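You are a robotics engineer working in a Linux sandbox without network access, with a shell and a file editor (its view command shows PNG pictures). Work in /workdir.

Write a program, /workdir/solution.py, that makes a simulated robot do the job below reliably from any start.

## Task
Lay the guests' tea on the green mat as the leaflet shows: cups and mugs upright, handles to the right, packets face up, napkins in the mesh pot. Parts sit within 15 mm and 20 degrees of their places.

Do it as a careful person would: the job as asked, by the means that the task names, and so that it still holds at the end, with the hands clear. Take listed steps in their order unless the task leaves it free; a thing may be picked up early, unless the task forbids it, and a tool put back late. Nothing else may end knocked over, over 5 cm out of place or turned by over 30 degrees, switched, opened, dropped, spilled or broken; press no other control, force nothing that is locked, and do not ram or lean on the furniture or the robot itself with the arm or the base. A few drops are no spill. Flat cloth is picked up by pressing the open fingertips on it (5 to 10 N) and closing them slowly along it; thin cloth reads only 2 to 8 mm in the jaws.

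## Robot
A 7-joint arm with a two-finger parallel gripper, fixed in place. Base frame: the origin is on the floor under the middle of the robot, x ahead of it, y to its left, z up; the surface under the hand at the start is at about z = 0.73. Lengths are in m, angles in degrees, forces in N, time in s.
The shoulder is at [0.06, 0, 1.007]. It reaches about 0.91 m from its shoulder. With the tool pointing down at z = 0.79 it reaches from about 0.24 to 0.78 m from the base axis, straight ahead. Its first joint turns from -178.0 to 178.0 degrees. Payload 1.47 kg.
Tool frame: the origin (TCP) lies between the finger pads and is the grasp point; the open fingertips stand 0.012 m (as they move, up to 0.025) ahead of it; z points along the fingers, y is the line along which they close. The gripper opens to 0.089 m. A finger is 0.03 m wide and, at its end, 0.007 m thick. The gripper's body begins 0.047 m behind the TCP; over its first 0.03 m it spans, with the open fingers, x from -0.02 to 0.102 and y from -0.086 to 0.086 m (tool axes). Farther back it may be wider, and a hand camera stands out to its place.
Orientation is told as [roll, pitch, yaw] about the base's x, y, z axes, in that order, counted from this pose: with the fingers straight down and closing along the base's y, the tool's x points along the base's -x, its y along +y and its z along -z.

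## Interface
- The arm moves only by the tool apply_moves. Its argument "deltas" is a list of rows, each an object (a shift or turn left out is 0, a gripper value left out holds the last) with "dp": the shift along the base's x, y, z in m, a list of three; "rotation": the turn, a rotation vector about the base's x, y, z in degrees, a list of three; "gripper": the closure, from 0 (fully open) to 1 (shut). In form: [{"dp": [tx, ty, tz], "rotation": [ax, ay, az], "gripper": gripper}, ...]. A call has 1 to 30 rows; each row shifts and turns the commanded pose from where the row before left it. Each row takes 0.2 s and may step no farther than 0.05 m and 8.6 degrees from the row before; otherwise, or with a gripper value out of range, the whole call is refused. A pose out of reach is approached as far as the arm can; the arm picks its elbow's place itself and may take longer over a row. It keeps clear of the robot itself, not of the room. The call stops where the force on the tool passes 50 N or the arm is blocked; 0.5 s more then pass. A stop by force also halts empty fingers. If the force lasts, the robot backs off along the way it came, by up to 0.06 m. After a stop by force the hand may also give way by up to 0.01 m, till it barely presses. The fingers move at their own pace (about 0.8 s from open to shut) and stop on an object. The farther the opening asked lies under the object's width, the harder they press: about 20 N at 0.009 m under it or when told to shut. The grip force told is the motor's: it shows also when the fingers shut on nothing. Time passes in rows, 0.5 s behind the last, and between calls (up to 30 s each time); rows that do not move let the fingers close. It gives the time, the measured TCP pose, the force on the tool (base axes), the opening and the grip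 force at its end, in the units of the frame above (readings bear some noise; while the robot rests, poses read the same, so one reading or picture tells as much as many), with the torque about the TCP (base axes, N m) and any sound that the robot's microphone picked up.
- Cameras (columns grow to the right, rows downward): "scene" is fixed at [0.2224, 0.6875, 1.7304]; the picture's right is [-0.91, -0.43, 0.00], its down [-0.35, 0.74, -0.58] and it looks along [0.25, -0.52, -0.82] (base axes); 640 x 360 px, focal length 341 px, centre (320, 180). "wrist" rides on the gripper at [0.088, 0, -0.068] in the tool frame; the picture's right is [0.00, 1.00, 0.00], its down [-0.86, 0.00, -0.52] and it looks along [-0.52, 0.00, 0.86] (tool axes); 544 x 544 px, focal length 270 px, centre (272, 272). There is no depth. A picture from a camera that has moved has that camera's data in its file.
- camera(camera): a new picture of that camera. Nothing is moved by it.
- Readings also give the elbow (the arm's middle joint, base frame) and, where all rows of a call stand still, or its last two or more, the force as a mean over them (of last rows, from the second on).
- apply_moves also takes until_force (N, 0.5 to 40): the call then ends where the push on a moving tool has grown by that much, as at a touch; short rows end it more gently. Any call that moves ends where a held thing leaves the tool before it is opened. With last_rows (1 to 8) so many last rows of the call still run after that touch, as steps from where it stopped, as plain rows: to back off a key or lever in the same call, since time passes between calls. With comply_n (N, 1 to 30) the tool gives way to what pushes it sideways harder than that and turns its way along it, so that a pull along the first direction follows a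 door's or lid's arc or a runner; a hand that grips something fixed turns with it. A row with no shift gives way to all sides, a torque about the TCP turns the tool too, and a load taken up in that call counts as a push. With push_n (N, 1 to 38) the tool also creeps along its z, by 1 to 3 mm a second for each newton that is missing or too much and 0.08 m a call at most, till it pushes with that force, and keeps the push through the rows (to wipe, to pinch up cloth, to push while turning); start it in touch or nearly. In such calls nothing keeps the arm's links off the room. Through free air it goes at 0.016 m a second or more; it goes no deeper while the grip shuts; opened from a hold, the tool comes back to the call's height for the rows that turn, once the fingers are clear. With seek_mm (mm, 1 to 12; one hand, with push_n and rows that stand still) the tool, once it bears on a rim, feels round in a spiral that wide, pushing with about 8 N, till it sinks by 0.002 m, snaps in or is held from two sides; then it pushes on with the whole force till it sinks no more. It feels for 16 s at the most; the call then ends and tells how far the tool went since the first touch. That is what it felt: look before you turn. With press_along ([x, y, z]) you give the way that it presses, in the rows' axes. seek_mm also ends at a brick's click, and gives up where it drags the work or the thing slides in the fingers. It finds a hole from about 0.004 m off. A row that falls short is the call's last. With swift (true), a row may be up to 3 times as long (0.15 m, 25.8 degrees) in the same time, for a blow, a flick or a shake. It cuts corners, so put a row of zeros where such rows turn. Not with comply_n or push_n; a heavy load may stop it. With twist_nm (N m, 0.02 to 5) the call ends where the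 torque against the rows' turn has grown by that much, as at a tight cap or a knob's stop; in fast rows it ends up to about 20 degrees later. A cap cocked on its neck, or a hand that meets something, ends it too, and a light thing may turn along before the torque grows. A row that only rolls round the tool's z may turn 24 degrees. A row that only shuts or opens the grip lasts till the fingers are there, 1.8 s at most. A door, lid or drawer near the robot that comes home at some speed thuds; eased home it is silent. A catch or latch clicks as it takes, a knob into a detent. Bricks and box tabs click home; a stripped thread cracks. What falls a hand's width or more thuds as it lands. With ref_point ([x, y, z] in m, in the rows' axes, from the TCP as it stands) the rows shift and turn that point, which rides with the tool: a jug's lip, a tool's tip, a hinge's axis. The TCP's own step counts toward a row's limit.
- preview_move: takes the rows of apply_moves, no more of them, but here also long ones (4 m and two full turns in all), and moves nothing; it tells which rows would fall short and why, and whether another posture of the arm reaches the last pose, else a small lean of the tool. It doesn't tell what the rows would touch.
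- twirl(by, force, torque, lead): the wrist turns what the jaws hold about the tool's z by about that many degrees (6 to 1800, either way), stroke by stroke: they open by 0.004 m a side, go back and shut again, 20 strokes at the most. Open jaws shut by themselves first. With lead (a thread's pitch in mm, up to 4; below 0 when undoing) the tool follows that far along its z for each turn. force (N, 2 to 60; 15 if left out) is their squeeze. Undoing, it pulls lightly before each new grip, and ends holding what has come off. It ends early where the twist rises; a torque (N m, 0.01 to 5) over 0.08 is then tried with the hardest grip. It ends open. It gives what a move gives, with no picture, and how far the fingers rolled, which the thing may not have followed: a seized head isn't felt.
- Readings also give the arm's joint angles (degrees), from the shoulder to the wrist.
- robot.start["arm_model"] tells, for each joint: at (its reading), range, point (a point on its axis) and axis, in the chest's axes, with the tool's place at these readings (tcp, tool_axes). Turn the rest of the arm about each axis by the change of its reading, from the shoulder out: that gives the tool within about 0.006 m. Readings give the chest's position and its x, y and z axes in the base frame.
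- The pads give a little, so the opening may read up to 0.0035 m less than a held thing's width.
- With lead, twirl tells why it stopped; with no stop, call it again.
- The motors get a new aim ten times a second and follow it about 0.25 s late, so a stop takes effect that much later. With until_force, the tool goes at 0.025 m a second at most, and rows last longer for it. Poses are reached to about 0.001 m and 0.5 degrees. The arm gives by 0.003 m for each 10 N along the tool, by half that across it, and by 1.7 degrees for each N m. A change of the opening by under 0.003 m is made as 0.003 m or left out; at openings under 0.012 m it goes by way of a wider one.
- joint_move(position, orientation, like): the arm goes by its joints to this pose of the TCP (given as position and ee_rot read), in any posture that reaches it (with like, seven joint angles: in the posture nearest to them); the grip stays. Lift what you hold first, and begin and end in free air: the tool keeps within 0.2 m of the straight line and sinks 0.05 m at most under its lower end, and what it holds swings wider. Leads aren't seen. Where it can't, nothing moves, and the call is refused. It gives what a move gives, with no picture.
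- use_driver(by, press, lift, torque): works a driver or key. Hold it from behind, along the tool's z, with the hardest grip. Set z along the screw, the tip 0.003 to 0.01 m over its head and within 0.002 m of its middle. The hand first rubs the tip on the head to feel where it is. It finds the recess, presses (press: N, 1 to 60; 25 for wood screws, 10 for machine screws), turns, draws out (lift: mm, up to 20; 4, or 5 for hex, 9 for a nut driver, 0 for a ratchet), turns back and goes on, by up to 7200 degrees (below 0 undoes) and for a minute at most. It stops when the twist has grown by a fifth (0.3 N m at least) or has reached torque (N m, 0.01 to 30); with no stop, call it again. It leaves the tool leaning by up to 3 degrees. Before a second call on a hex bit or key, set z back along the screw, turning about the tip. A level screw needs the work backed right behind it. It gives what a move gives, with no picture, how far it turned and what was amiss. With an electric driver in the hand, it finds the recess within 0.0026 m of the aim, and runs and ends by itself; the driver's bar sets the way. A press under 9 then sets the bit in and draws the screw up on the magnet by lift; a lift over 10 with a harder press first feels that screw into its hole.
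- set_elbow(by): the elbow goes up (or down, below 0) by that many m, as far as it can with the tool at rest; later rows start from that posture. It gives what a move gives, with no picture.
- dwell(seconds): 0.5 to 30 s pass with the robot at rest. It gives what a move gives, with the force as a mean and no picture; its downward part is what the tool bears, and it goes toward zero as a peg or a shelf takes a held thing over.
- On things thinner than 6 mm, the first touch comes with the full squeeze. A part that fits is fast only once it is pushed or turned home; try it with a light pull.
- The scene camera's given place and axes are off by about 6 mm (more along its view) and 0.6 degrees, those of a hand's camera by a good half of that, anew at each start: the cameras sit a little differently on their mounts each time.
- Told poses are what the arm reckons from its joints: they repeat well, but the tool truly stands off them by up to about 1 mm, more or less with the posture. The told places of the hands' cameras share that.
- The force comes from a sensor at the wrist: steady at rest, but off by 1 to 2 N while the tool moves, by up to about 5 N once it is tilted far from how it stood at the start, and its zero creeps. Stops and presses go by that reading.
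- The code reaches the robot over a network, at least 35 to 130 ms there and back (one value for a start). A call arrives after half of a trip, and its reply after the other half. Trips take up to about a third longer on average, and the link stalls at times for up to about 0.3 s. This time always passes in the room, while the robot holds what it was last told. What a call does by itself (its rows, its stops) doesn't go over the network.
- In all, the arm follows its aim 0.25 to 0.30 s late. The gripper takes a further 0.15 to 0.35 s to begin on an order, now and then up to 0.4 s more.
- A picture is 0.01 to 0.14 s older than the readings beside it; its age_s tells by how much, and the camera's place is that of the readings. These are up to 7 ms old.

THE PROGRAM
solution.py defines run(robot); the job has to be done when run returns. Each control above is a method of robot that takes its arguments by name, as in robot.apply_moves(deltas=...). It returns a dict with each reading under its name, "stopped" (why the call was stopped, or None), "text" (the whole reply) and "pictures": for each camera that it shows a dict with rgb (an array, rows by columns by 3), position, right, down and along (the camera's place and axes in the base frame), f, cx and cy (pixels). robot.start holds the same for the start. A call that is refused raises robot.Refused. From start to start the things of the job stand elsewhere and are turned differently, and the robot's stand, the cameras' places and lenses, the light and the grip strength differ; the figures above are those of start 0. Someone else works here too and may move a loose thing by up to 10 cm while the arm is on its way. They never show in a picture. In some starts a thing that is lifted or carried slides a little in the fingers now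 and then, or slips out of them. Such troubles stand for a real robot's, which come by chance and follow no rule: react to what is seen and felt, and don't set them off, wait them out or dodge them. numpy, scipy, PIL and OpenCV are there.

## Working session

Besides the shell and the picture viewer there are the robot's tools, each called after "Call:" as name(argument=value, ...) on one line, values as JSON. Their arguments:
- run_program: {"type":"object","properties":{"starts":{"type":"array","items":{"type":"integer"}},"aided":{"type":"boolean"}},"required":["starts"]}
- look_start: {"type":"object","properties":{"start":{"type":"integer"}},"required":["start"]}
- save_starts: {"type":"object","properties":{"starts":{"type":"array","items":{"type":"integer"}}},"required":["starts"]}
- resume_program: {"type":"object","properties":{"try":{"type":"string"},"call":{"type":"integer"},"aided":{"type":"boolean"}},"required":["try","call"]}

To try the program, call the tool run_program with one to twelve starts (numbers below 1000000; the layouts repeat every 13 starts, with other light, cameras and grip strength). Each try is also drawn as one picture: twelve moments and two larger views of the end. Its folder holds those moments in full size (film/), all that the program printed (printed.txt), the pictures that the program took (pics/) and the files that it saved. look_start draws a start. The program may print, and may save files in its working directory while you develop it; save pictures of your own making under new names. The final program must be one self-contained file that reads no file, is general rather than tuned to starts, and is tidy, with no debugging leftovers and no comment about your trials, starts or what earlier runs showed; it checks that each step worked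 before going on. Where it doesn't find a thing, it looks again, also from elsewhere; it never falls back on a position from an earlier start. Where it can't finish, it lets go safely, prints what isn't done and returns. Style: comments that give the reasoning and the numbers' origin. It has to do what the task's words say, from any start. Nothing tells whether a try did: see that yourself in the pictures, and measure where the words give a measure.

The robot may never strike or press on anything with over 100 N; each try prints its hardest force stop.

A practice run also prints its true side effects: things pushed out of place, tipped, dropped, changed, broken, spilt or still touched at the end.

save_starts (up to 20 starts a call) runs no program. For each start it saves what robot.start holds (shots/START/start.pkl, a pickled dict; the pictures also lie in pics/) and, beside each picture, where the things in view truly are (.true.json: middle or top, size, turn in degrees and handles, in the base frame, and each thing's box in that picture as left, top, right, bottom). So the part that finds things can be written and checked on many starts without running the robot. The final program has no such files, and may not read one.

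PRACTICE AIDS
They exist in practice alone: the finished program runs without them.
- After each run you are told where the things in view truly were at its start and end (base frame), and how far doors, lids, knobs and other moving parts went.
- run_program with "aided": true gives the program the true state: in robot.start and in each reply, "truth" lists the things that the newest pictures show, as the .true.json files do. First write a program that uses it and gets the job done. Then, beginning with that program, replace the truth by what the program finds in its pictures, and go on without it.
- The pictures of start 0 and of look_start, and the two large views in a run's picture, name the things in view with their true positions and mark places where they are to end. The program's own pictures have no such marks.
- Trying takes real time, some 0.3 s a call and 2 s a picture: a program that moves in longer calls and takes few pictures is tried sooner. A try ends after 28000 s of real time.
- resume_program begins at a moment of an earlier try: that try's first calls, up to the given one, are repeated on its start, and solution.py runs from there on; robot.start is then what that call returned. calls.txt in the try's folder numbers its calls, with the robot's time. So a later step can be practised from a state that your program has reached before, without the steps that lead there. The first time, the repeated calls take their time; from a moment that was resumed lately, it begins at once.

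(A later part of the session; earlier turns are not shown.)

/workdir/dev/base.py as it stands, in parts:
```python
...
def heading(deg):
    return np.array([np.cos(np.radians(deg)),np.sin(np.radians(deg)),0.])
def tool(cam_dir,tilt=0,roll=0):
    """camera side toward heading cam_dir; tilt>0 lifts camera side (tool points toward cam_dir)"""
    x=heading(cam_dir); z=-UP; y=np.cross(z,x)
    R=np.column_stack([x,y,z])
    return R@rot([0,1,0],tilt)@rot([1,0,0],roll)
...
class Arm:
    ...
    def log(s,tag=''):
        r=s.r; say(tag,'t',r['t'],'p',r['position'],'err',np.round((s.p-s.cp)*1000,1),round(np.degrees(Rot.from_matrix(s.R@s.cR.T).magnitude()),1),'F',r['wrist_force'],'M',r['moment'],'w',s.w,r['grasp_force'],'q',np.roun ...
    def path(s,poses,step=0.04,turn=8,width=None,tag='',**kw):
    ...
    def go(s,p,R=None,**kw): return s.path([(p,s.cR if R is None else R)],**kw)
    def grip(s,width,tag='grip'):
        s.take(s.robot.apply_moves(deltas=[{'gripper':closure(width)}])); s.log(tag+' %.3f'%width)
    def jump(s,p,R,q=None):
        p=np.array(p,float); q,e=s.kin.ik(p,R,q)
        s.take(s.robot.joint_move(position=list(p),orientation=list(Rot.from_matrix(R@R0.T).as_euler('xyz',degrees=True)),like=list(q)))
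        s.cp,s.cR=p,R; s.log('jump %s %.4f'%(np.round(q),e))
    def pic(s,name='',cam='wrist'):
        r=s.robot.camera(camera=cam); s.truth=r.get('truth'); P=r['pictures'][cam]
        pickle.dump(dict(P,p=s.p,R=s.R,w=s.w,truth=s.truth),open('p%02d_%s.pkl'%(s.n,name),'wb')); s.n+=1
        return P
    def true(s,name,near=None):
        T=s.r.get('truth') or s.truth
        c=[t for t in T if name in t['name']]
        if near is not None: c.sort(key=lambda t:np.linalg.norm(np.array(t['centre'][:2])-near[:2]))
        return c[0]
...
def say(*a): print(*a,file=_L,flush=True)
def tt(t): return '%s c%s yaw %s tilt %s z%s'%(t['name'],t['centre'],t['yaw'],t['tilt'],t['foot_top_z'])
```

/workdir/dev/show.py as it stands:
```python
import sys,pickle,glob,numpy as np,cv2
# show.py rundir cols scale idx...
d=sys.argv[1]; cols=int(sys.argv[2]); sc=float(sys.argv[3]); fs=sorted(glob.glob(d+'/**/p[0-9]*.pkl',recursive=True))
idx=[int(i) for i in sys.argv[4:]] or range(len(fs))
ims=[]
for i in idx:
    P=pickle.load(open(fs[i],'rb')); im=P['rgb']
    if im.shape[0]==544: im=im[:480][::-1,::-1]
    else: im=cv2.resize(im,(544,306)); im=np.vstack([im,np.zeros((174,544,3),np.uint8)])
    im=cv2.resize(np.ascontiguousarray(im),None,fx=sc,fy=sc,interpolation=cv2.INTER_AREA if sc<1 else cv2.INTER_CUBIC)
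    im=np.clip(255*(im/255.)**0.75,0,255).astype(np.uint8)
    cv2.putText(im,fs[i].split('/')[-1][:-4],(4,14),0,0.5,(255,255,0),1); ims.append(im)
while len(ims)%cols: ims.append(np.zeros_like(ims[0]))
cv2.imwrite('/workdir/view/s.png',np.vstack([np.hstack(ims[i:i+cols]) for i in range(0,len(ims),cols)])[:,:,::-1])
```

Call:
run_program(starts=[1], aided=true)

```text
start 1: the program ran to its end; ended at 61 s after 65 calls; force stops 0; side effects: none; picture: runs/005_start1/film.png
truly, at the start (base frame, m): banded saucer middle [0.327, -0.25, 0.74], turned 180.0 degrees; banded cup middle [0.308, 0.443, 0.762], turned -172.0 degrees; banded mug middle [0.415, 0.446, 0.77], turned -172.0 degrees; brass spoon middle [0.784, 0.28, 0.733], turned 166.0 degrees; banded saucer middle [0.32, -0.4, 0.74], turned 152.0 degrees; banded cup middle [0.311, 0.351, 0.762], turned 179.0 degrees; banded mug middle [0.418, 0.354, 0.77], turned 179.0 degrees; brass spoon middle [0.39, 0.183, 0.737], turned 85.0 degrees; orange snack packet middle [0.492, -0.308, 0.741], turned -88.0 degrees; purple snack packet middle [0.491, -0.41, 0.741], turned -90.0 degrees; blue snack packet middle [0.504, -0.223, 0.741], turned -89.0 degrees; small mesh pot middle [0.579, 0.309, 0.774], turned 166.0 degrees; napkin bundle middle [0.628, -0.34, 0.739], turned -13.0 degrees; green tea mat middle [0.427, 0.035, 0.732], turned -90.0 degrees; tea setting leaflet middle [0.736, 0.016, 0.863], turned -98.0 degrees
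truly, at the end (base frame, m): banded saucer middle [0.352, -0.285, 0.74], turned 176.0 degrees; banded cup middle [0.308, 0.443, 0.762], turned -172.0 degrees; banded mug middle [0.415, 0.446, 0.77], turned -172.0 degrees; brass spoon middle [0.784, 0.28, 0.733], turned 166.0 degrees; banded saucer middle [0.32, -0.4, 0.74], turned 152.0 degrees; banded cup middle [0.311, 0.351, 0.762], turned 179.0 degrees; banded mug middle [0.418, 0.354, 0.77], turned 179.0 degrees; brass spoon middle [0.39, 0.183, 0.737], turned 85.0 degrees; orange snack packet middle [0.492, -0.308, 0.741], turned -88.0 degrees; purple snack packet middle [0.491, -0.41, 0.741], turned -90.0 degrees; blue snack packet middle [0.504, -0.223, 0.741], turned -89.0 degrees; small mesh pot middle [0.579, 0.309, 0.774], turned 166.0 degrees; napkin bundle middle [0.628, -0.34, 0.739], turned -13.0 degrees; green tea mat middle [0.427, 0.035, 0.732], turned -90.0 degrees
```

```bash
cd /workdir; d=$(ls -d runs/* | tail -1); cut -c1-170 $d/log.txt | sed 's/ q \[[^]]*\]//'; python3 dev/show.py $d 4 0.7 2 6 10 14 3 7 11 15
```

```text
jump [-45.  -5.   0. 131.   0.  54. -45.] 0.0000 t 3.2 p [0.3599, -0.3004, 0.9191] err [-0.1 -0.4 -0.9] 0.3 F [0.0, -0.2, 0.0] M [0.04, 0.0, -0.01] w 0.0887 0.0 q [-42, -
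 t 5.2 p [0.3598, -0.3302, 0.8998] err [-0.2 -0.2 -0.2] 0.1 F [0.0, -0.3, 0.4] M [0.04, 0.0, 0.0] w 0.0304 0.1  
===== 45 banded saucer c[0.327, -0.25, 0.74] yaw 180.0 tilt 0 z[0.73, 0.749]
 t 7.2 p [0.3272, -0.1881, 0.8097] err [ 0.2 -0.3  0.5] 0.2 F [0.1, -0.1, -0.5] M [-0.04, 0.03, -0.02] w 0.0165 0.0  
banded saucer c[0.327, -0.25, 0.74] yaw 180.0 tilt 0 z[0.73, 0.749]
 t 8.0 p [0.3275, -0.1724, 0.7748] err [0.5 0.3 0.5] 0.2 F [0.0, -0.5, -0.1] M [0.05, 0.01, -0.01] w 0.0165 0.0  
 t 9.4 p [0.3275, -0.1871, 0.7604] err [ 0.5 -0.3  0.2] 0.3 F [0.2, -0.4, -0.3] M [0.03, 0.02, -0.01] w 0.0165 0.0  
banded saucer c[0.327, -0.25, 0.74] yaw 180.0 tilt 0 z[0.73, 0.749]
grip 0.000 t 10.9 p [0.3271, -0.1871, 0.7614] err [ 0.1 -0.3  1.2] 0.5 F [-0.3, 0.1, 2.8] M [-0.13, 0.09, -0.07] w 0.0049 21.8  {'mean fo
banded saucer c[0.327, -0.25, 0.74] yaw 180.0 tilt 0 z[0.73, 0.75]
 t 11.9 p [0.3271, -0.1865, 0.8001] err [ 0.1  0.3 -0.1] 0.2 F [0.4, -0.6, -0.9] M [0.08, 0.04, -0.04] w 0.0041 20.8  
banded saucer c[0.327, -0.248, 0.769] yaw 180.0 tilt 11 z[0.75, 0.789]
 t 12.8 p [0.3466, -0.1865, 0.8003] err [-0.4  0.3  0.1] 0.1 F [0.2, -0.2, -1.2] M [0.03, 0.03, -0.02] w 0.0041 20.7  
 t 13.6 p [0.3267, -0.1865, 0.8] err [-0.3  0.3 -0.2] 0.2 F [0.3, -0.1, -1.1] M [0.02, 0.05, -0.03] w 0.0041 21.1  
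banded saucer c[0.327, -0.247, 0.769] yaw 180.0 tilt 11 z[0.75, 0.788]
 t 15.7 p [0.3274, -0.1867, 0.773] err [ 0.4  0.1 13.8] 0.6 F [0.5, -0.5, -0.5] M [-0.01, 0.04, -0.02] w 0.0041 20.9 stopped in row 2: th
banded saucer c[0.327, -0.248, 0.744] yaw 180.0 tilt 9 z[0.726, 0.762]
grip 0.016 t 17.1 p [0.3271, -0.1865, 0.7727] err [-0.3  0.2 -0.3] 0.5 F [0.2, -0.2, -0.3] M [0.03, 0.03, -0.01] w 0.0159 0.2  {'mean for
banded saucer c[0.327, -0.247, 0.741] yaw -180.0 tilt 4 z[0.728, 0.755]
 t 18.0 p [0.3271, -0.1656, 0.7937] err [-0.3 -0.1 -0.5] 0.5 F [0.4, -0.3, -0.2] M [0.02, 0.05, -0.04] w 0.0159 0.1  
banded saucer c[0.327, -0.246, 0.74] yaw -180.0 tilt 0 z[0.73, 0.749]
 t 19.0 p [0.3269, -0.1653, 0.8439] err [-0.5  0.2 -0.3] 0.5 F [0.5, -0.6, -0.3] M [0.04, 0.06, -0.05] w 0.0159 0.1  
 t 20.8 p [0.3601, -0.3296, 0.8999] err [ 0.1  0.4 -0.1] 0.7 F [0.1, 0.1, 0.2] M [-0.02, 0.02, -0.01] w 0.0299 0.0  
===== 30 banded saucer c[0.327, -0.246, 0.74] yaw -180.0 tilt 0 z[0.73, 0.749]
 t 22.5 p [0.3264, -0.189, 0.8128] err [-0.6  0.  -0.4] 0.5 F [0.5, 0.2, 0.1] M [0.0, 0.07, -0.03] w 0.0159 0.0  
banded saucer c[0.327, -0.246, 0.74] yaw -180.0 tilt 0 z[0.73, 0.749]
 t 23.4 p [0.3268, -0.1774, 0.7806] err [-0.2  0.6 -0.9] 0.4 F [0.5, -0.1, -0.2] M [-0.01, 0.07, -0.03] w 0.0159 0.0  
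 t 24.8 p [0.3258, -0.1881, 0.7634] err [-1.2 -0.1 -0.8] 0.5 F [0.4, -0.1, -0.2] M [0.01, 0.05, -0.02] w 0.0159 0.0  
banded saucer c[0.327, -0.246, 0.74] yaw -180.0 tilt 0 z[0.73, 0.749]
grip 0.000 t 26.0 p [0.326, -0.1884, 0.7645] err [-1.  -0.4  0.3] 0.2 F [0.5, -1.2, 2.8] M [-0.16, 0.09, 0.01] w 0.0072 22.7  {'mean forc
banded saucer c[0.327, -0.246, 0.74] yaw 179.0 tilt 0 z[0.73, 0.75]
 t 27.2 p [0.3259, -0.1876, 0.8031] err [-1.1  0.4 -1.1] 0.5 F [0.2, 0.1, -1.2] M [0.0, 0.03, -0.01] w 0.0043 20.8  
banded saucer c[0.326, -0.238, 0.757] yaw 179.0 tilt 26 z[0.725, 0.789]
 t 28.1 p [0.3462, -0.1875, 0.803] err [-0.8  0.5 -1.2] 0.5 F [0.7, -0.1, -0.8] M [0.07, 0.08, -0.04] w 0.0043 21.3  
 t 28.9 p [0.3262, -0.1882, 0.8033] err [-0.8 -0.2 -0.9] 0.5 F [0.6, -0.2, -0.9] M [0.06, 0.07, -0.06] w 0.0043 21.3  
banded saucer c[0.326, -0.238, 0.757] yaw 179.0 tilt 27 z[0.725, 0.79]
 t 30.2 p [0.3266, -0.1883, 0.7956] err [-0.4 -0.3 32.4] 0.5 F [0.4, -0.2, -0.9] M [0.01, 0.04, -0.02] w 0.0043 20.8 stopped in row 1: t
banded saucer c[0.327, -0.239, 0.75] yaw 179.0 tilt 26 z[0.718, 0.782]
grip 0.016 t 31.4 p [0.3265, -0.1883, 0.7955] err [-0.1  0.  -0.1] 0.0 F [0.6, -0.1, -0.5] M [0.0, 0.08, -0.05] w 0.0159 0.1  {'mean for
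banded saucer c[0.327, -0.237, 0.748] yaw 179.0 tilt 21 z[0.72, 0.777]
 t 32.1 p [0.3261, -0.1729, 0.8214] err [-0.5  0.4 -0.2] 0.1 F [0.1, -0.2, -0.2] M [0.02, 0.02, -0.01] w 0.0159 0.1  
banded saucer c[0.326, -0.232, 0.741] yaw 176.0 tilt 2 z[0.728, 0.753]
 t 33.1 p [0.3266, -0.1725, 0.872] err [0.  0.8 0.4] 0.1 F [0.1, -0.1, -0.3] M [-0.01, 0.01, -0.01] w 0.0159 0.0  
 t 34.8 p [0.3596, -0.3298, 0.8997] err [-0.4  0.2 -0.3] 0.2 F [-0.4, -0.4, 0.1] M [0.03, -0.05, -0.01] w 0.0299 0.0  
===== 15 banded saucer c[0.326, -0.232, 0.74] yaw 176.0 tilt 0 z[0.73, 0.749]
 t 36.4 p [0.3254, -0.1802, 0.816] err [-0.6  0.8  0.4] 0.4 F [0.4, -0.1, -0.3] M [0.02, 0.06, -0.01] w 0.0159 0.2  
banded saucer c[0.326, -0.232, 0.74] yaw 176.0 tilt 0 z[0.73, 0.749]
 t 37.3 p [0.3258, -0.1712, 0.7873] err [-0.2  0.7 -0.2] 0.4 F [0.1, 0.1, 0.0] M [-0.01, 0.02, 0.0] w 0.0159 0.1  
 t 38.7 p [0.3261, -0.1765, 0.768] err [ 0.1  0.5 -0.1] 0.3 F [0.2, 0.0, 0.2] M [0.01, 0.03, 0.0] w 0.0159 0.1  
banded saucer c[0.351, -0.29, 0.74] yaw 176.0 tilt 0 z[0.73, 0.749]
grip 0.000 t 40.0 p [0.326, -0.1764, 0.768] err [ 0.   0.6 -0.1] 0.3 F [0.1, -0.3, 0.2] M [0.05, 0.03, 0.0] w 0.0 18.8  {'mean force': [
banded saucer c[0.351, -0.29, 0.74] yaw 176.0 tilt 0 z[0.73, 0.749]
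 t 41.0 p [0.3256, -0.1764, 0.8085] err [-0.4  0.6  0.4] 0.2 F [0.2, -0.1, 0.1] M [0.03, 0.02, -0.01] w 0.0 18.6  
banded saucer c[0.351, -0.29, 0.74] yaw 176.0 tilt 0 z[0.73, 0.749]
 t 41.8 p [0.3459, -0.1763, 0.8083] err [-0.1  0.7  0.2] 0.3 F [0.3, -0.2, 0.2] M [0.04, 0.05, -0.02] w 0.0 18.6  
 t 42.6 p [0.3259, -0.1763, 0.8081] err [-0.1  0.7 -0. ] 0.2 F [-0.4, -0.2, -0.2] M [0.02, -0.05, 0.01] w 0.0 18.5  
banded saucer c[0.351, -0.29, 0.74] yaw 176.0 tilt 0 z[0.73, 0.749]
 t 44.9 p [0.3266, -0.1764, 0.7675] err [0.6 0.6 0.4] 0.3 F [0.2, -0.1, 0.0] M [0.03, 0.03, -0.02] w 0.0 19.4  
banded saucer c[0.351, -0.29, 0.74] yaw 176.0 tilt 0 z[0.73, 0.749]
grip 0.016 t 46.1 p [0.3256, -0.1767, 0.7675] err [-0.4  0.3  0.4] 0.3 F [0.1, -0.1, -0.3] M [0.01, 0.01, -0.01] w 0.0159 0.1  {'mean fo
banded saucer c[0.351, -0.29, 0.74] yaw 176.0 tilt 0 z[0.73, 0.749]
 t 46.9 p [0.3257, -0.1685, 0.796] err [-0.3  0.8 -0.1] 0.2 F [0.1, 0.2, -0.2] M [-0.02, 0.01, 0.0] w 0.0159 0.0  
banded saucer c[0.351, -0.29, 0.74] yaw 176.0 tilt 0 z[0.73, 0.749]
 t 47.9 p [0.326, -0.1683, 0.8459] err [ 0.   1.  -0.2] 0.2 F [0.0, -0.3, 0.2] M [0.06, 0.0, 0.0] w 0.0159 0.0  
 t 49.5 p [0.3604, -0.3294, 0.9001] err [0.4 0.6 0.1] 0.2 F [-0.1, -0.4, 0.1] M [0.04, -0.01, -0.01] w 0.0299 0.1  
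===== 0 banded saucer c[0.351, -0.29, 0.74] yaw 176.0 tilt 0 z[0.73, 0.749]
 t 50.7 p [0.351, -0.2442, 0.8168] err [0.  1.3 0.3] 0.3 F [0.2, 0.0, 0.4] M [0.01, 0.04, -0.01] w 0.0159 0.1  
banded saucer c[0.351, -0.29, 0.74] yaw 176.0 tilt 0 z[0.73, 0.749]
 t 51.6 p [0.3503, -0.2404, 0.7898] err [-0.7  1.1  0.8] 0.2 F [0.1, 0.1, 0.3] M [0.0, 0.02, 0.0] w 0.0159 0.0  
 t 53.0 p [0.3509, -0.2409, 0.7693] err [-0.1  0.6  0.3] 0.2 F [-0.1, -0.1, 1.1] M [-0.01, -0.01, 0.0] w 0.0159 0.1  
banded saucer c[0.351, -0.289, 0.74] yaw 176.0 tilt 0 z[0.73, 0.75]
grip 0.000 t 54.3 p [0.3507, -0.2407, 0.77] err [-0.3  0.8  1. ] 0.4 F [0.1, 0.9, 2.4] M [-0.11, 0.01, 0.0] w 0.0099 22.9  {'mean force':
banded saucer c[0.35, -0.288, 0.74] yaw 174.0 tilt 0 z[0.73, 0.75]
 t 55.3 p [0.3502, -0.2407, 0.8094] err [-0.8  0.8  0.4] 0.2 F [-0.5, 0.7, 1.2] M [0.0, -0.04, -0.02] w 0.0052 21.7  
banded saucer c[0.351, -0.278, 0.753] yaw 175.0 tilt 33 z[0.715, 0.791]
 t 56.2 p [0.3708, -0.2407, 0.8094] err [-0.2  0.8  0.4] 0.3 F [0.1, -0.3, 0.1] M [-0.03, 0.02, -0.01] w 0.0052 22.2  
 t 57.0 p [0.3509, -0.2407, 0.8098] err [-0.1  0.8  0.8] 0.3 F [0.6, -0.1, 0.7] M [0.03, -0.02, 0.02] w 0.0052 21.7  
banded saucer c[0.351, -0.278, 0.753] yaw 175.0 tilt 33 z[0.715, 0.791]
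 t 58.3 p [0.3511, -0.2407, 0.7868] err [ 0.1  0.8 18.8] 0.2 F [0.0, 0.2, 0.5] M [-0.03, -0.01, -0.01] w 0.0 18.9 stopped in row 2: the h
banded saucer c[0.352, -0.285, 0.74] yaw 176.0 tilt 0 z[0.73, 0.749]
grip 0.016 t 59.5 p [0.3511, -0.2408, 0.7865] err [ 0.  -0.1 -0.3] 0.1 F [0.2, -0.2, 0.5] M [0.04, 0.02, -0.01] w 0.0159 0.1  {'mean forc
banded saucer c[0.352, -0.285, 0.74] yaw 176.0 tilt 0 z[0.73, 0.749]
 t 60.3 p [0.3505, -0.2407, 0.8166] err [-0.6  0.  -0.2] 0.0 F [-0.3, 0.2, 0.4] M [-0.02, -0.05, -0.02] w 0.0159 0.2  
banded saucer c[0.352, -0.285, 0.74] yaw 176.0 tilt 0 z[0.73, 0.749]
 t 61.3 p [0.3508, -0.2406, 0.8669] err [-0.3  0.1  0.1] 0.1 F [0.0, -0.3, 0.2] M [0.04, -0.02, -0.01] w 0.0159 0.1  
```

View /workdir/view/s.png

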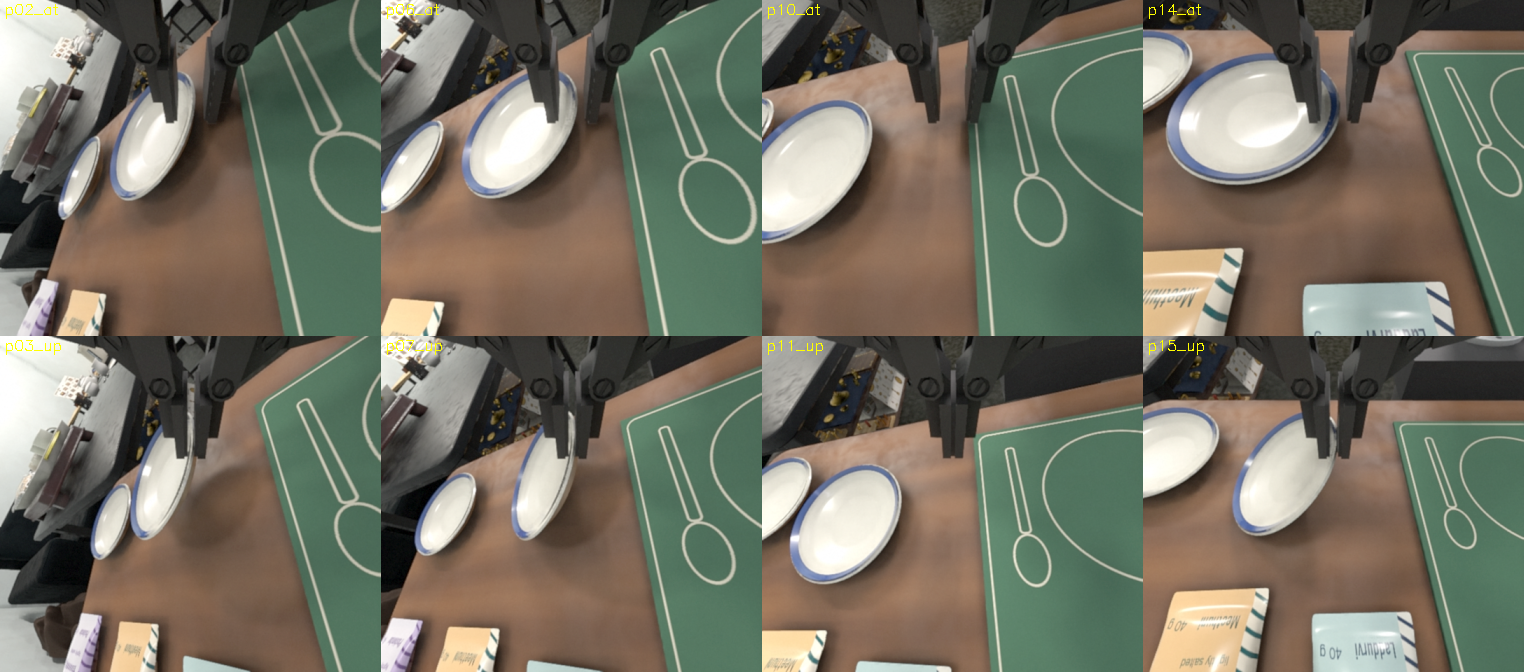

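```bash
cd /workdir; cat > dev/l.sh <<'E'
#!/bin/bash
# compact log of last run
d=${1:-$(ls -d /workdir/runs/* | tail -1)}
sed -E "s/ q \[[^]]*\]//; s/ M \[[^]]*\]//; s/\{'mean force[^}]*\}//; s/, /,/g" $d/log.txt | cut -c1-${2:-170}
E
chmod +x dev/l.sh; cat > dev/e3.py <<'E'
def run(robot):
    a=Arm(robot)
    def swing(G,H,t0,t1,back,dz=0):
        n=int(abs(t1-t0)/7.5)+1
        return [(G-tool(H,t)[:,2]*back+[0,0,dz],tool(H,t)) for t in np.linspace(t0,t1,n+1)[1:]]
    for name,near,S,hg,hh in (('mug',[0.418,0.354],[0.50,0.0,0.734],0.036,0.072),('cup',[0.311,0.351],[0.50,-0.1,0.734],0.024,0.055)):
        a.jump([0.38,0.3,0.95],tool(180)); a.pic('look')
        t=a.true('banded '+name,np.array(near)); say('=====',tt(t)); S=np.array(S)
        def T(): say('   ',tt(a.true('banded '+name,a.p)))
        h=t['yaw']; c=np.array(t['centre'])-heading(h)*(t['size'][0]-0.058)/2
        back=0.013
        G=np.r_[c[:2],0.734+hg]
        a.go(G+[0,0,0.1],tool(h),width=0.075); a.go(G+[0,0,back],until_force=8); a.pic('at'); a.grip(0.04); T()
        a.go(G+[0,0,0.1]); T()
        H=0
        a.jump(S+[0,0,hg+0.1],tool(H)); a.pic('over'); T()
        a.go(S+[0,0,hg+back+0.008]);a.go(S+[0,0,hg+back-0.004],until_force=4); T()
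        G=a.p+a.R[:,2]*back; a.grip(0.064); T()
        a.path(swing(G,H,0,-30,back),tag='to-30'); a.pic('m30'); a.grip(0.04); T()
        a.go(a.cp+[0,0,0.03]); G=G+[0,0,0.03]
        a.path(swing(G,H,-30,60,back),tag='to60'); a.pic('60'); a.pic('sc','scene'); T()
        a.go(a.cp+[0,0,S[2]+0.029+0.008-G[2]]); a.go(a.cp+[0,0,-0.012],until_force=4); T()
        G=a.p+a.R[:,2]*back; a.grip(0.064); T(); a.pic('lying')
        a.path(swing(G,H,60,15,back),tag='to15'); T(); a.pic('15')
        a.path(swing(G,H,15,-30,back),tag='to-30'); T(); a.pic('m30'); a.grip(0.04); T()
        a.go(a.cp+[0,0,0.03]); G=G+[0,0,0.03]
        a.path(swing(G,H,-30,60,back),tag='to60'); T()
        a.go(a.cp+[0,0,S[2]+hh-hg+0.008-G[2]]); a.go(a.cp+[0,0,-0.016],until_force=4); T(); a.pic('up')
        G=a.p+a.R[:,2]*back; a.grip(0.066); T()
        a.path(swing(G,H,60,0,back+0.004),tag='to0'); T(); a.pic('top')
        a.go(a.cp+[0,0,0.1]); T()
E
cat dev/base.py dev/e3.py > solution.py
```

```text
(no output)
```

Call:
run_program(starts=[1], aided=true)

```text
start 1: the program ran to its end; ended at 92 s after 74 calls; force stops 0; side effects: none; picture: runs/006_start1/film.png
truly, at the start (base frame, m): banded saucer middle [0.327, -0.25, 0.74], turned 180.0 degrees; banded cup middle [0.308, 0.443, 0.762], turned -172.0 degrees; banded mug middle [0.415, 0.446, 0.77], turned -172.0 degrees; brass spoon middle [0.784, 0.28, 0.733], turned 166.0 degrees; banded saucer middle [0.32, -0.4, 0.74], turned 152.0 degrees; banded cup middle [0.311, 0.351, 0.762], turned 179.0 degrees; banded mug middle [0.418, 0.354, 0.77], turned 179.0 degrees; brass spoon middle [0.39, 0.183, 0.737], turned 85.0 degrees; orange snack packet middle [0.492, -0.308, 0.741], turned -88.0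 degrees; purple snack packet middle [0.491, -0.41, 0.741], turned -90.0 degrees; blue snack packet middle [0.504, -0.223, 0.741], turned -89.0 degrees; small mesh pot middle [0.579, 0.309, 0.774], turned 166.0 degrees; napkin bundle middle [0.628, -0.34, 0.739], turned -13.0 degrees; green tea mat middle [0.427, 0.035, 0.732], turned -90.0 degrees; tea setting leaflet middle [0.736, 0.016, 0.863], turned -98.0 degrees
truly, at the end (base frame, m): banded saucer middle [0.327, -0.25, 0.74], turned 180.0 degrees; banded cup middle [0.308, 0.443, 0.762], turned -172.0 degrees; banded mug middle [0.415, 0.446, 0.77], turned -172.0 degrees; brass spoon middle [0.784, 0.28, 0.733], turned 166.0 degrees; banded saucer middle [0.32, -0.4, 0.74], turned 152.0 degrees; banded cup middle [0.492, -0.104, 0.762], turned -165.0 degrees; banded mug middle [0.488, -0.003, 0.77], turned -168.0 degrees; brass spoon middle [0.39, 0.183, 0.737], turned 85.0 degrees; orange snack packet middle [0.492, -0.308, 0.741], turned -88.0 degrees; purple snack packet middle [0.491, -0.41, 0.741], turned -90.0 degrees; blue snack packet middle [0.504, -0.223, 0.741], turned -89.0 degrees; small mesh pot middle [0.579, 0.309, 0.774], turned 166.0 degrees; napkin bundle middle [0.628, -0.34, 0.739], turned -13.0 degrees; green tea mat middle [0.427, 0.035, 0.732], turned -90.0 degrees; tea setting leaflet middle [0.736, 0.016, 0.863], turned -98.0 degrees
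```

```bash
cd /workdir; d=$(ls -d runs/* | tail -1); dev/l.sh | sed 's/banded //; s/ p \[[^]]*\]//'; python3 dev/show.py $d 5 0.6 1 3 4 6 7 8 9 10 5 12 14 17 19 20 21
```

```text
jump [  43.   -5.    0.  125.    0.   60. -137.] 0.0001 t 2.0 err [-0.3 -0.1 -0.6] 0.1 F [-0.1,0.0,0.2] w 0.0887 0.0  
===== mug c[0.418,0.354,0.77] yaw 179.0 tilt 180 z[0.734,0.806]
 t 3.2 err [0.5 0.1 0.1] 0.3 F [0.3,0.0,0.0] w 0.0748 0.0  
 t 7.3 err [ 0.  -0.2 -0.5] 0.2 F [0.1,0.0,-0.1] w 0.0748 0.0  
grip 0.040 t 8.8 err [ 0.  -0.2 -0.4] 0.2 F [0.0,-0.3,0.2] w 0.058 23.4  
    mug c[0.418,0.354,0.77] yaw 179.0 tilt 180 z[0.734,0.806]
 t 10.0 err [-0.7 -0.3 -0.5] 0.3 F [-0.1,-0.1,-1.5] w 0.058 22.6  
    mug c[0.417,0.353,0.857] yaw 179.0 tilt 180 z[0.821,0.893]
jump [  0.   2.   0. 132.   0.  46.   0.] 0.0000 t 13.4 err [-0.4 -0.8 -0.4] 0.2 F [-0.1,-0.1,-1.3] w 0.058 22.8  
    mug c[0.512,-0.001,0.856] yaw -3.0 tilt 179 z[0.819,0.892]
 t 14.5 err [ 0.6 -0.1  0. ] 0.2 F [0.5,0.0,-1.7] w 0.058 22.9  
 t 15.8 err [ 0.  -0.3  4.8] 0.1 F [-0.2,0.1,0.2] w 0.058 23.1 stopped in row 1: the force on the tool changed by as much as was asked; the command
    mug c[0.512,-0.001,0.77] yaw -3.0 tilt 180 z[0.734,0.806]
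grip 0.064 t 17.5 err [0. 0. 0.] 0.0 F [0.1,-0.1,0.4] w 0.0644 0.1  
    mug c[0.512,-0.001,0.77] yaw -3.0 tilt 180 z[0.734,0.806]
to-30 t 19.1 err [-0.1 -0.4  0.5] 0.3 F [-0.2,-0.4,0.6] w 0.0644 0.0  
grip 0.040 t 20.4 err [-0.1 -0.   0.4] 0.3 F [0.2,0.2,0.4] w 0.058 22.9  
    mug c[0.512,-0.001,0.77] yaw -3.0 tilt 180 z[0.734,0.806]
 t 21.2 err [-0.6  0.8 -1.1] 0.4 F [-0.1,-0.1,-0.9] w 0.058 22.4  
to60 t 24.4 err [-1.   0.5  0.6] 0.2 F [0.3,0.3,-1.6] w 0.058 23.0  
    mug c[0.5,0.0,0.814] yaw -96.0 tilt 90 z[0.771,0.857]
 t 25.3 err [-0.5  0.1 -0.2] 0.2 F [0.2,-0.3,-1.5] w 0.058 22.7  
 t 26.6 err [-0.2  0.7  4.3] 0.1 F [0.0,0.1,0.1] w 0.058 22.9 stopped in row 1: the force on the tool changed by as much as was asked; the comman
    mug c[0.501,0.0,0.776] yaw -85.0 tilt 90 z[0.733,0.819]
grip 0.064 t 27.8 err [-0.1  0.   0. ] 0.1 F [0.4,0.2,-0.4] w 0.0644 0.1  
    mug c[0.501,-0.003,0.776] yaw -90.0 tilt 90 z[0.731,0.821]
to15 t 29.8 err [-0.7 -0.2  0.8] 0.3 F [0.3,-0.2,0.1] w 0.0644 0.0  
    mug c[0.501,-0.005,0.775] yaw -90.0 tilt 90 z[0.728,0.822]
to-30 t 31.9 err [-0.4 -0.6  0.4] 0.2 F [0.0,-0.1,0.4] w 0.0644 0.1  
    mug c[0.501,-0.005,0.775] yaw -90.0 tilt 90 z[0.728,0.822]
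grip 0.040 t 33.4 err [-0.1 -0.7  0.3] 0.1 F [1.0,-0.6,1.1] w 0.0568 22.9  
    mug c[0.5,-0.003,0.775] yaw -90.0 tilt 90 z[0.728,0.822]
 t 34.2 err [-1.1 -0.3 -0.4] 0.2 F [0.5,-0.1,-1.0] w 0.0568 23.0  
to60 t 37.5 err [-0.3 -0.1  0.8] 0.1 F [0.3,0.5,-1.4] w 0.0568 22.8  
    mug c[0.488,-0.002,0.794] yaw -168.0 tilt 0 z[0.758,0.83]
 t 38.4 err [-0.3 -0.4 -0.4] 0.2 F [0.7,0.0,-1.5] w 0.0568 23.4  
 t 39.7 err [-0.8 -0.6  7.9] 0.2 F [-0.5,-0.4,1.0] w 0.0568 23.0 stopped in row 1: the force on the tool changed by as much as was asked; the co
    mug c[0.488,-0.003,0.77] yaw -168.0 tilt 0 z[0.734,0.807]
grip 0.066 t 41.0 err [0. 0. 0.] 0.0 F [0.4,0.2,-0.2] w 0.0664 0.1  
    mug c[0.488,-0.003,0.77] yaw -168.0 tilt 0 z[0.734,0.806]
to0 t 43.4 err [ 0.4 -0.4 -0.2] 0.4 F [0.0,-0.3,0.1] w 0.0664 0.1  
    mug c[0.488,-0.003,0.77] yaw -168.0 tilt 0 z[0.734,0.806]
 t 44.7 err [-0.2 -0.4 -1.4] 0.2 F [-0.3,0.0,-0.5] w 0.0661 0.1  
    mug c[0.488,-0.003,0.77] yaw -168.0 tilt 0 z[0.734,0.806]
jump [  43.   -5.    0.  125.    0.   60. -137.] 0.0001 t 48.1 err [0.1 0.1 0.1] 0.2 F [0.1,-0.2,0.2] w 0.0661 0.0  
===== cup c[0.311,0.351,0.762] yaw 179.0 tilt 180 z[0.734,0.789]
 t 49.8 err [-0.8  0.2 -0.6] 0.2 F [0.3,0.3,-0.2] w 0.0751 0.1  
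 t 53.8 err [ 0.1 -0.3 -0.4] 0.2 F [0.3,-0.1,0.4] w 0.0751 0.1  
grip 0.040 t 55.3 err [ 0.1 -0.4 -0.2] 0.2 F [0.1,-0.5,0.8] w 0.0563 22.6  
    cup c[0.311,0.351,0.762] yaw 179.0 tilt 180 z[0.734,0.789]
 t 56.6 err [-0.1  0.5  0.2] 0.2 F [0.0,-0.5,-0.6] w 0.0563 22.9  
    cup c[0.31,0.351,0.849] yaw 179.0 tilt 180 z[0.821,0.877]
jump [-13.   5.   0. 130.   0.  45. -13.] 0.0000 t 59.6 err [-0.4  0.  -0.3] 0.1 F [0.2,-0.2,-0.6] w 0.0563 22.9  
    cup c[0.511,-0.1,0.849] yaw 0.0 tilt 180 z[0.821,0.876]
 t 60.7 err [0.5 0.5 0.7] 0.4 F [0.5,0.0,-0.6] w 0.0563 22.9  
 t 62.0 err [0.  0.3 3.9] 0.3 F [0.0,0.0,0.5] w 0.0563 23.3 stopped in row 1: the force on the tool changed by as much as was asked; the commanded 
    cup c[0.511,-0.1,0.762] yaw 0.0 tilt 180 z[0.734,0.789]
grip 0.064 t 63.5 err [0. 0. 0.] 0.5 F [0.0,-0.2,0.7] w 0.0641 0.1  
    cup c[0.511,-0.1,0.762] yaw 0.0 tilt 180 z[0.734,0.789]
to-30 t 65.1 err [ 0.3 -0.1  0.5] 0.3 F [0.3,-0.2,0.5] w 0.0641 0.0  
grip 0.040 t 66.6 err [0.2 0.1 0.1] 0.4 F [0.2,0.5,0.2] w 0.0568 22.5  
    cup c[0.511,-0.1,0.762] yaw 0.0 tilt 180 z[0.734,0.789]
 t 67.5 err [ 0.4 -0.8 -0.5] 0.4 F [-0.1,0.1,-0.3] w 0.0568 23.0  
to60 t 71.2 err [-0.2 -0.3  0.1] 0.5 F [0.6,0.2,-1.2] w 0.0563 22.8  
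    cup c[0.498,-0.1,0.797] yaw -152.0 tilt 89 z[0.757,0.838]
 t 72.2 err [-0.7 -0.5 -0.4] 0.2 F [0.0,0.3,-1.2] w 0.0563 22.5  
 t 73.5 err [-1.1 -1.   4.9] 0.2 F [-0.5,-0.4,0.3] w 0.0563 23.6 stopped in row 1: the force on the tool changed by as much as was asked; the co
    cup c[0.497,-0.101,0.773] yaw -175.0 tilt 88 z[0.732,0.814]
grip 0.064 t 74.8 err [ 0.7  1.2 -0.1] 0.1 F [0.0,0.1,-0.2] w 0.0635 0.1  
    cup c[0.498,-0.103,0.773] yaw -110.0 tilt 88 z[0.729,0.817]
to15 t 77.0 err [1.  1.5 0.6] 0.3 F [0.0,-0.3,-0.3] w 0.0635 0.0  
    cup c[0.498,-0.107,0.772] yaw -95.0 tilt 88 z[0.724,0.819]
to-30 t 79.1 err [0.2 0.3 0.7] 0.3 F [0.1,-0.2,0.5] w 0.0635 0.1  
    cup c[0.498,-0.107,0.772] yaw -95.0 tilt 88 z[0.724,0.819]
grip 0.040 t 80.4 err [0.1 0.1 0.5] 0.4 F [-0.2,-1.4,1.2] w 0.0551 22.9  
    cup c[0.498,-0.104,0.772] yaw -97.0 tilt 88 z[0.724,0.819]
 t 81.3 err [ 1.1  0.7 -0.1] 0.4 F [-0.1,-0.2,-0.5] w 0.0551 23.2  
to60 t 84.9 err [ 0.   0.5 -0.1] 0.5 F [0.3,-0.3,-1.3] w 0.0548 22.8  
    cup c[0.492,-0.104,0.793] yaw -165.0 tilt 2 z[0.763,0.822]
 t 85.7 err [ 0.2 -0.2 -0.3] 0.5 F [0.1,0.1,-1.2] w 0.0548 23.2  
 t 87.0 err [0.6 0.1 5.1] 0.5 F [0.2,0.1,-0.9] w 0.0548 23.0 stopped in row 1: the force on the tool changed by as much as was asked; the comman
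    cup c[0.492,-0.104,0.762] yaw -164.0 tilt 1 z[0.734,0.79]
grip 0.066 t 88.3 err [0.2 0.1 0.1] 0.0 F [0.4,0.2,-0.1] w 0.0661 0.0  
    cup c[0.492,-0.104,0.762] yaw -165.0 tilt 0 z[0.734,0.789]
to0 t 90.8 err [-0.   0.6  1. ] 0.4 F [0.0,-0.2,0.5] w 0.0661 0.0  
    cup c[0.492,-0.104,0.762] yaw -165.0 tilt 0 z[0.734,0.789]
 t 92.0 err [-0.5  0.8  1.4] 0.4 F [0.0,0.0,0.0] w 0.0661 0.0  
    cup c[0.492,-0.104,0.762] yaw -165.0 tilt 0 z[0.734,0.789]
```

View /workdir/view/s.png

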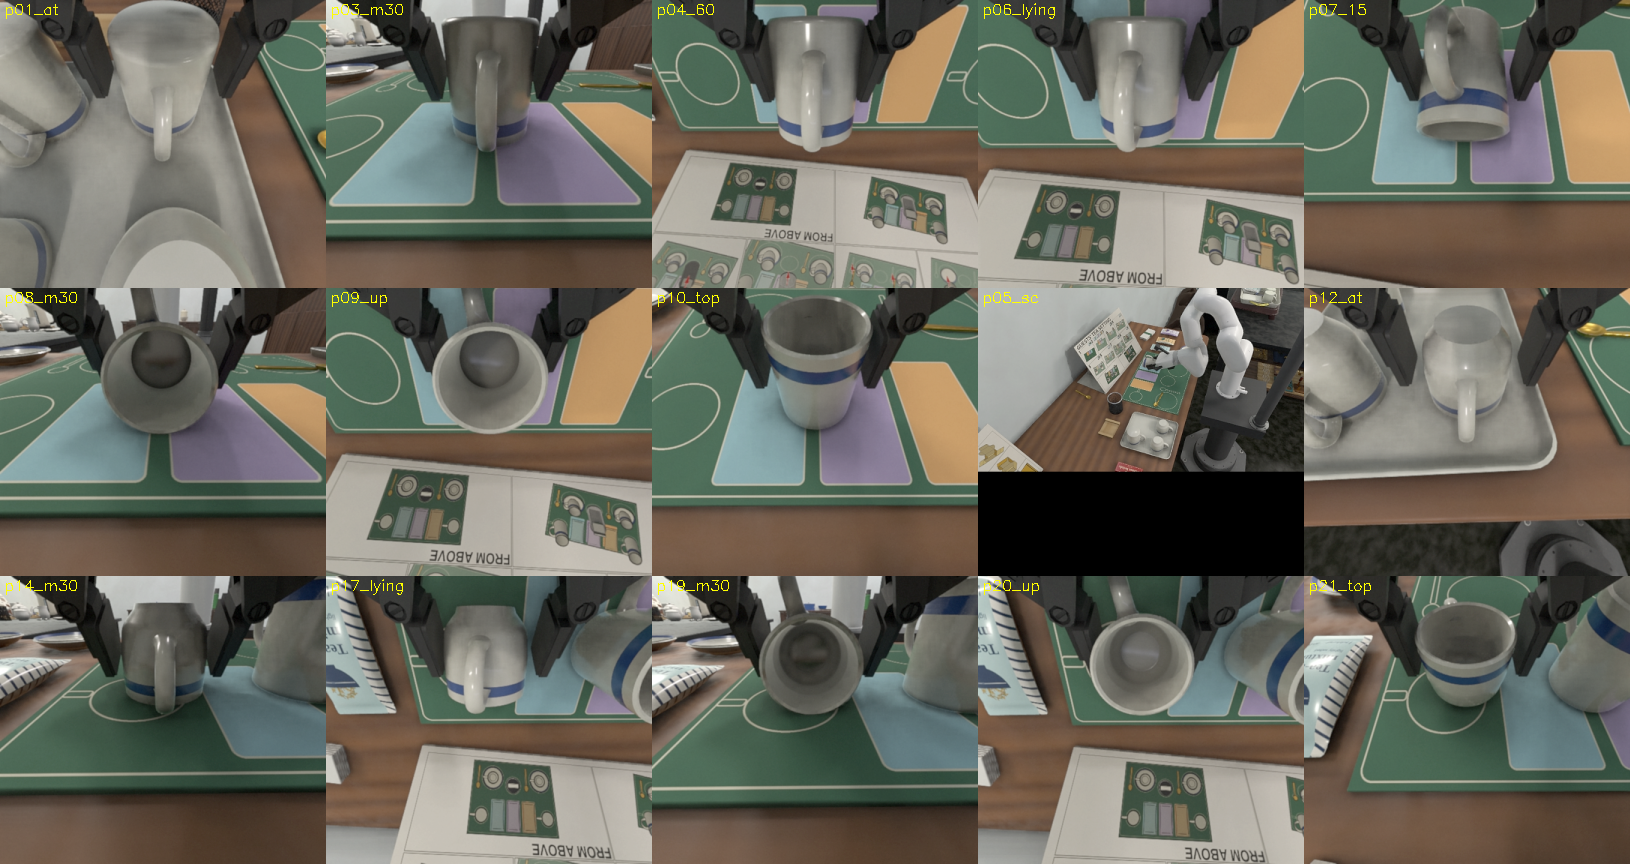

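```bash
cd /workdir; cat > dev/e4.py <<'E'
def run(robot):
    a=Arm(robot)
    def T(n): say('   ',tt(a.true(n,a.p)))
    def tipat(p,R,w): return np.array(p)-R[:,2]*(0.0245 if w<0.04 else 0.022)
    a.jump([0.45,-0.25,0.92],tool(0)); a.pic('look')
    t=a.true('blue'); c=np.array(t['centre']); R=tool(t['yaw']+90)
    a.go(c+[0,0,0.06],R,width=0.078); a.go(tipat([c[0],c[1],0.733],R,0.06),until_force=6); a.grip(0.052);T('blue'); a.grip(0.045); T('blue'); a.pic('pk')
    a.go(a.cp+[0,0,0.03]); a.go([0.507,-0.04,a.cp[2]],tool(0)); a.go(a.cp+[0,0,-0.03],until_force=3); a.grip(0.07); T('blue'); a.go(a.cp+[0,0,0.1]); a.pic('pk')
    a.go([0.39,0.18,0.88]); a.pic('sp')
    t=a.true('spoon',a.p); c=np.array(t['centre']); R=tool(t['yaw'])
    a.go(c+[0,0,0.04],R,width=0.025); a.go(tipat([c[0],c[1],0.730],R,0.02),until_force=2,step=0.004); T('spoon'); a.go(a.cp+[0,0,0.0007]); a.grip(0); T('spoon'); a.pic('sp')
    a.go(a.cp+[0,0,0.03]); T('spoon'); a.go([0.35,0.10,a.cp[2]],tool(0)); T('spoon'); a.go(a.cp+[0,0,-0.034],until_force=2); a.grip(0.02); T('spoon'); a.go(a.cp+[0,0,0.15]); a.pic('sp')
    a.go([0.55,0.31,0.93],tool(90),width=0.089); a.pic('pot'); t=a.true('pot'); c=np.array(t['centre'])
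    a.go([c[0],c[1],0.86]); a.go([c[0],c[1],0.803],until_force=5); a.grip(0.06); T('pot'); a.pic('pot'); a.go(a.cp+[0,0,0.04]); a.go([0.385,0.035,a.cp[2]]); a.go(a.cp+[0,0,-0.04],until_force=3); a.grip(0.089); T('pot'); a.go(a.cp+[0,0,0.12]); a.pic('pot')
    pc=np.array(a.true('pot')['centre'])
    a.jump([0.56,-0.33,0.93],tool(0)); a.pic('nap'); t=a.true('napkin'); c=np.array(t['centre']); H=t['yaw']-90
    R=tool(H,45); g=c-heading(H)*0.036; g[2]=0.73+0.0125
    a.go(tipat(g,R,0.06)+[0,0,0.07],R,width=0.07); a.go(tipat(g,R,0.06),until_force=5); a.grip(0.047); T('napkin'); a.grip(0.04); T('napkin'); a.pic('nap')
    a.go(a.cp+[0,0,0.14]); T('napkin')
    R=tool(0,-45); g=np.r_[pc[:2],0.734+0.088+0.094+0.015]+[0.0035,0,0]
    a.go(tipat(g,R,0.06),R); a.pic('nap'); T('napkin'); a.go(a.cp+[0,0,-0.105],until_force=3); T('napkin'); a.pic('nap'); a.grip(0.07); T('napkin'); a.go(a.cp-R[:,2]*0.05); a.pic('nap'); T('napkin'); T('pot')
    a.go([0.45,0.035,1.0],tool(0)); a.pic('end')
E
cat dev/base.py dev/e4.py > solution.py
```

```text
(no output)
```

Call:
run_program(starts=[1], aided=true)

```text
start 1: the program ran to its end; ended at 78 s after 55 calls; force stops 0; side effects: none; picture: runs/007_start1/film.png
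truly, at the start (base frame, m): banded saucer middle [0.327, -0.25, 0.74], turned 180.0 degrees; banded cup middle [0.308, 0.443, 0.762], turned -172.0 degrees; banded mug middle [0.415, 0.446, 0.77], turned -172.0 degrees; brass spoon middle [0.784, 0.28, 0.733], turned 166.0 degrees; banded saucer middle [0.32, -0.4, 0.74], turned 152.0 degrees; banded cup middle [0.311, 0.351, 0.762], turned 179.0 degrees; banded mug middle [0.418, 0.354, 0.77], turned 179.0 degrees; brass spoon middle [0.39, 0.183, 0.737], turned 85.0 degrees; orange snack packet middle [0.492, -0.308, 0.741], turned -88.0 degrees; purple snack packet middle [0.491, -0.41, 0.741], turned -90.0 degrees; blue snack packet middle [0.504, -0.223, 0.741], turned -89.0 degrees; small mesh pot middle [0.579, 0.309, 0.774], turned 166.0 degrees; napkin bundle middle [0.628, -0.34, 0.739], turned -13.0 degrees; green tea mat middle [0.427, 0.035, 0.732], turned -90.0 degrees; tea setting leaflet middle [0.736, 0.016, 0.863], turned -98.0 degrees
truly, at the end (base frame, m): banded saucer middle [0.327, -0.25, 0.74], turned 180.0 degrees; banded cup middle [0.308, 0.443, 0.762], turned -172.0 degrees; banded mug middle [0.415, 0.446, 0.77], turned -172.0 degrees; brass spoon middle [0.784, 0.28, 0.733], turned 166.0 degrees; banded saucer middle [0.32, -0.4, 0.74], turned 152.0 degrees; banded cup middle [0.311, 0.351, 0.762], turned 179.0 degrees; banded mug middle [0.418, 0.354, 0.77], turned 179.0 degrees; brass spoon middle [0.349, 0.099, 0.737], turned 0.0 degrees; orange snack packet middle [0.492, -0.308, 0.741], turned -88.0 degrees; purple snack packet middle [0.491, -0.41, 0.741], turned -90.0 degrees; blue snack packet middle [0.512, -0.017, 0.745], turned -63.0 degrees; small mesh pot middle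 [0.444, 0.023, 0.778], turned 155.0 degrees; napkin bundle middle [0.628, -0.34, 0.739], turned -13.0 degrees; green tea mat middle [0.427, 0.035, 0.732], turned -90.0 degrees; tea setting leaflet middle [0.738, 0.017, 0.863], turned -97.0 degrees
```

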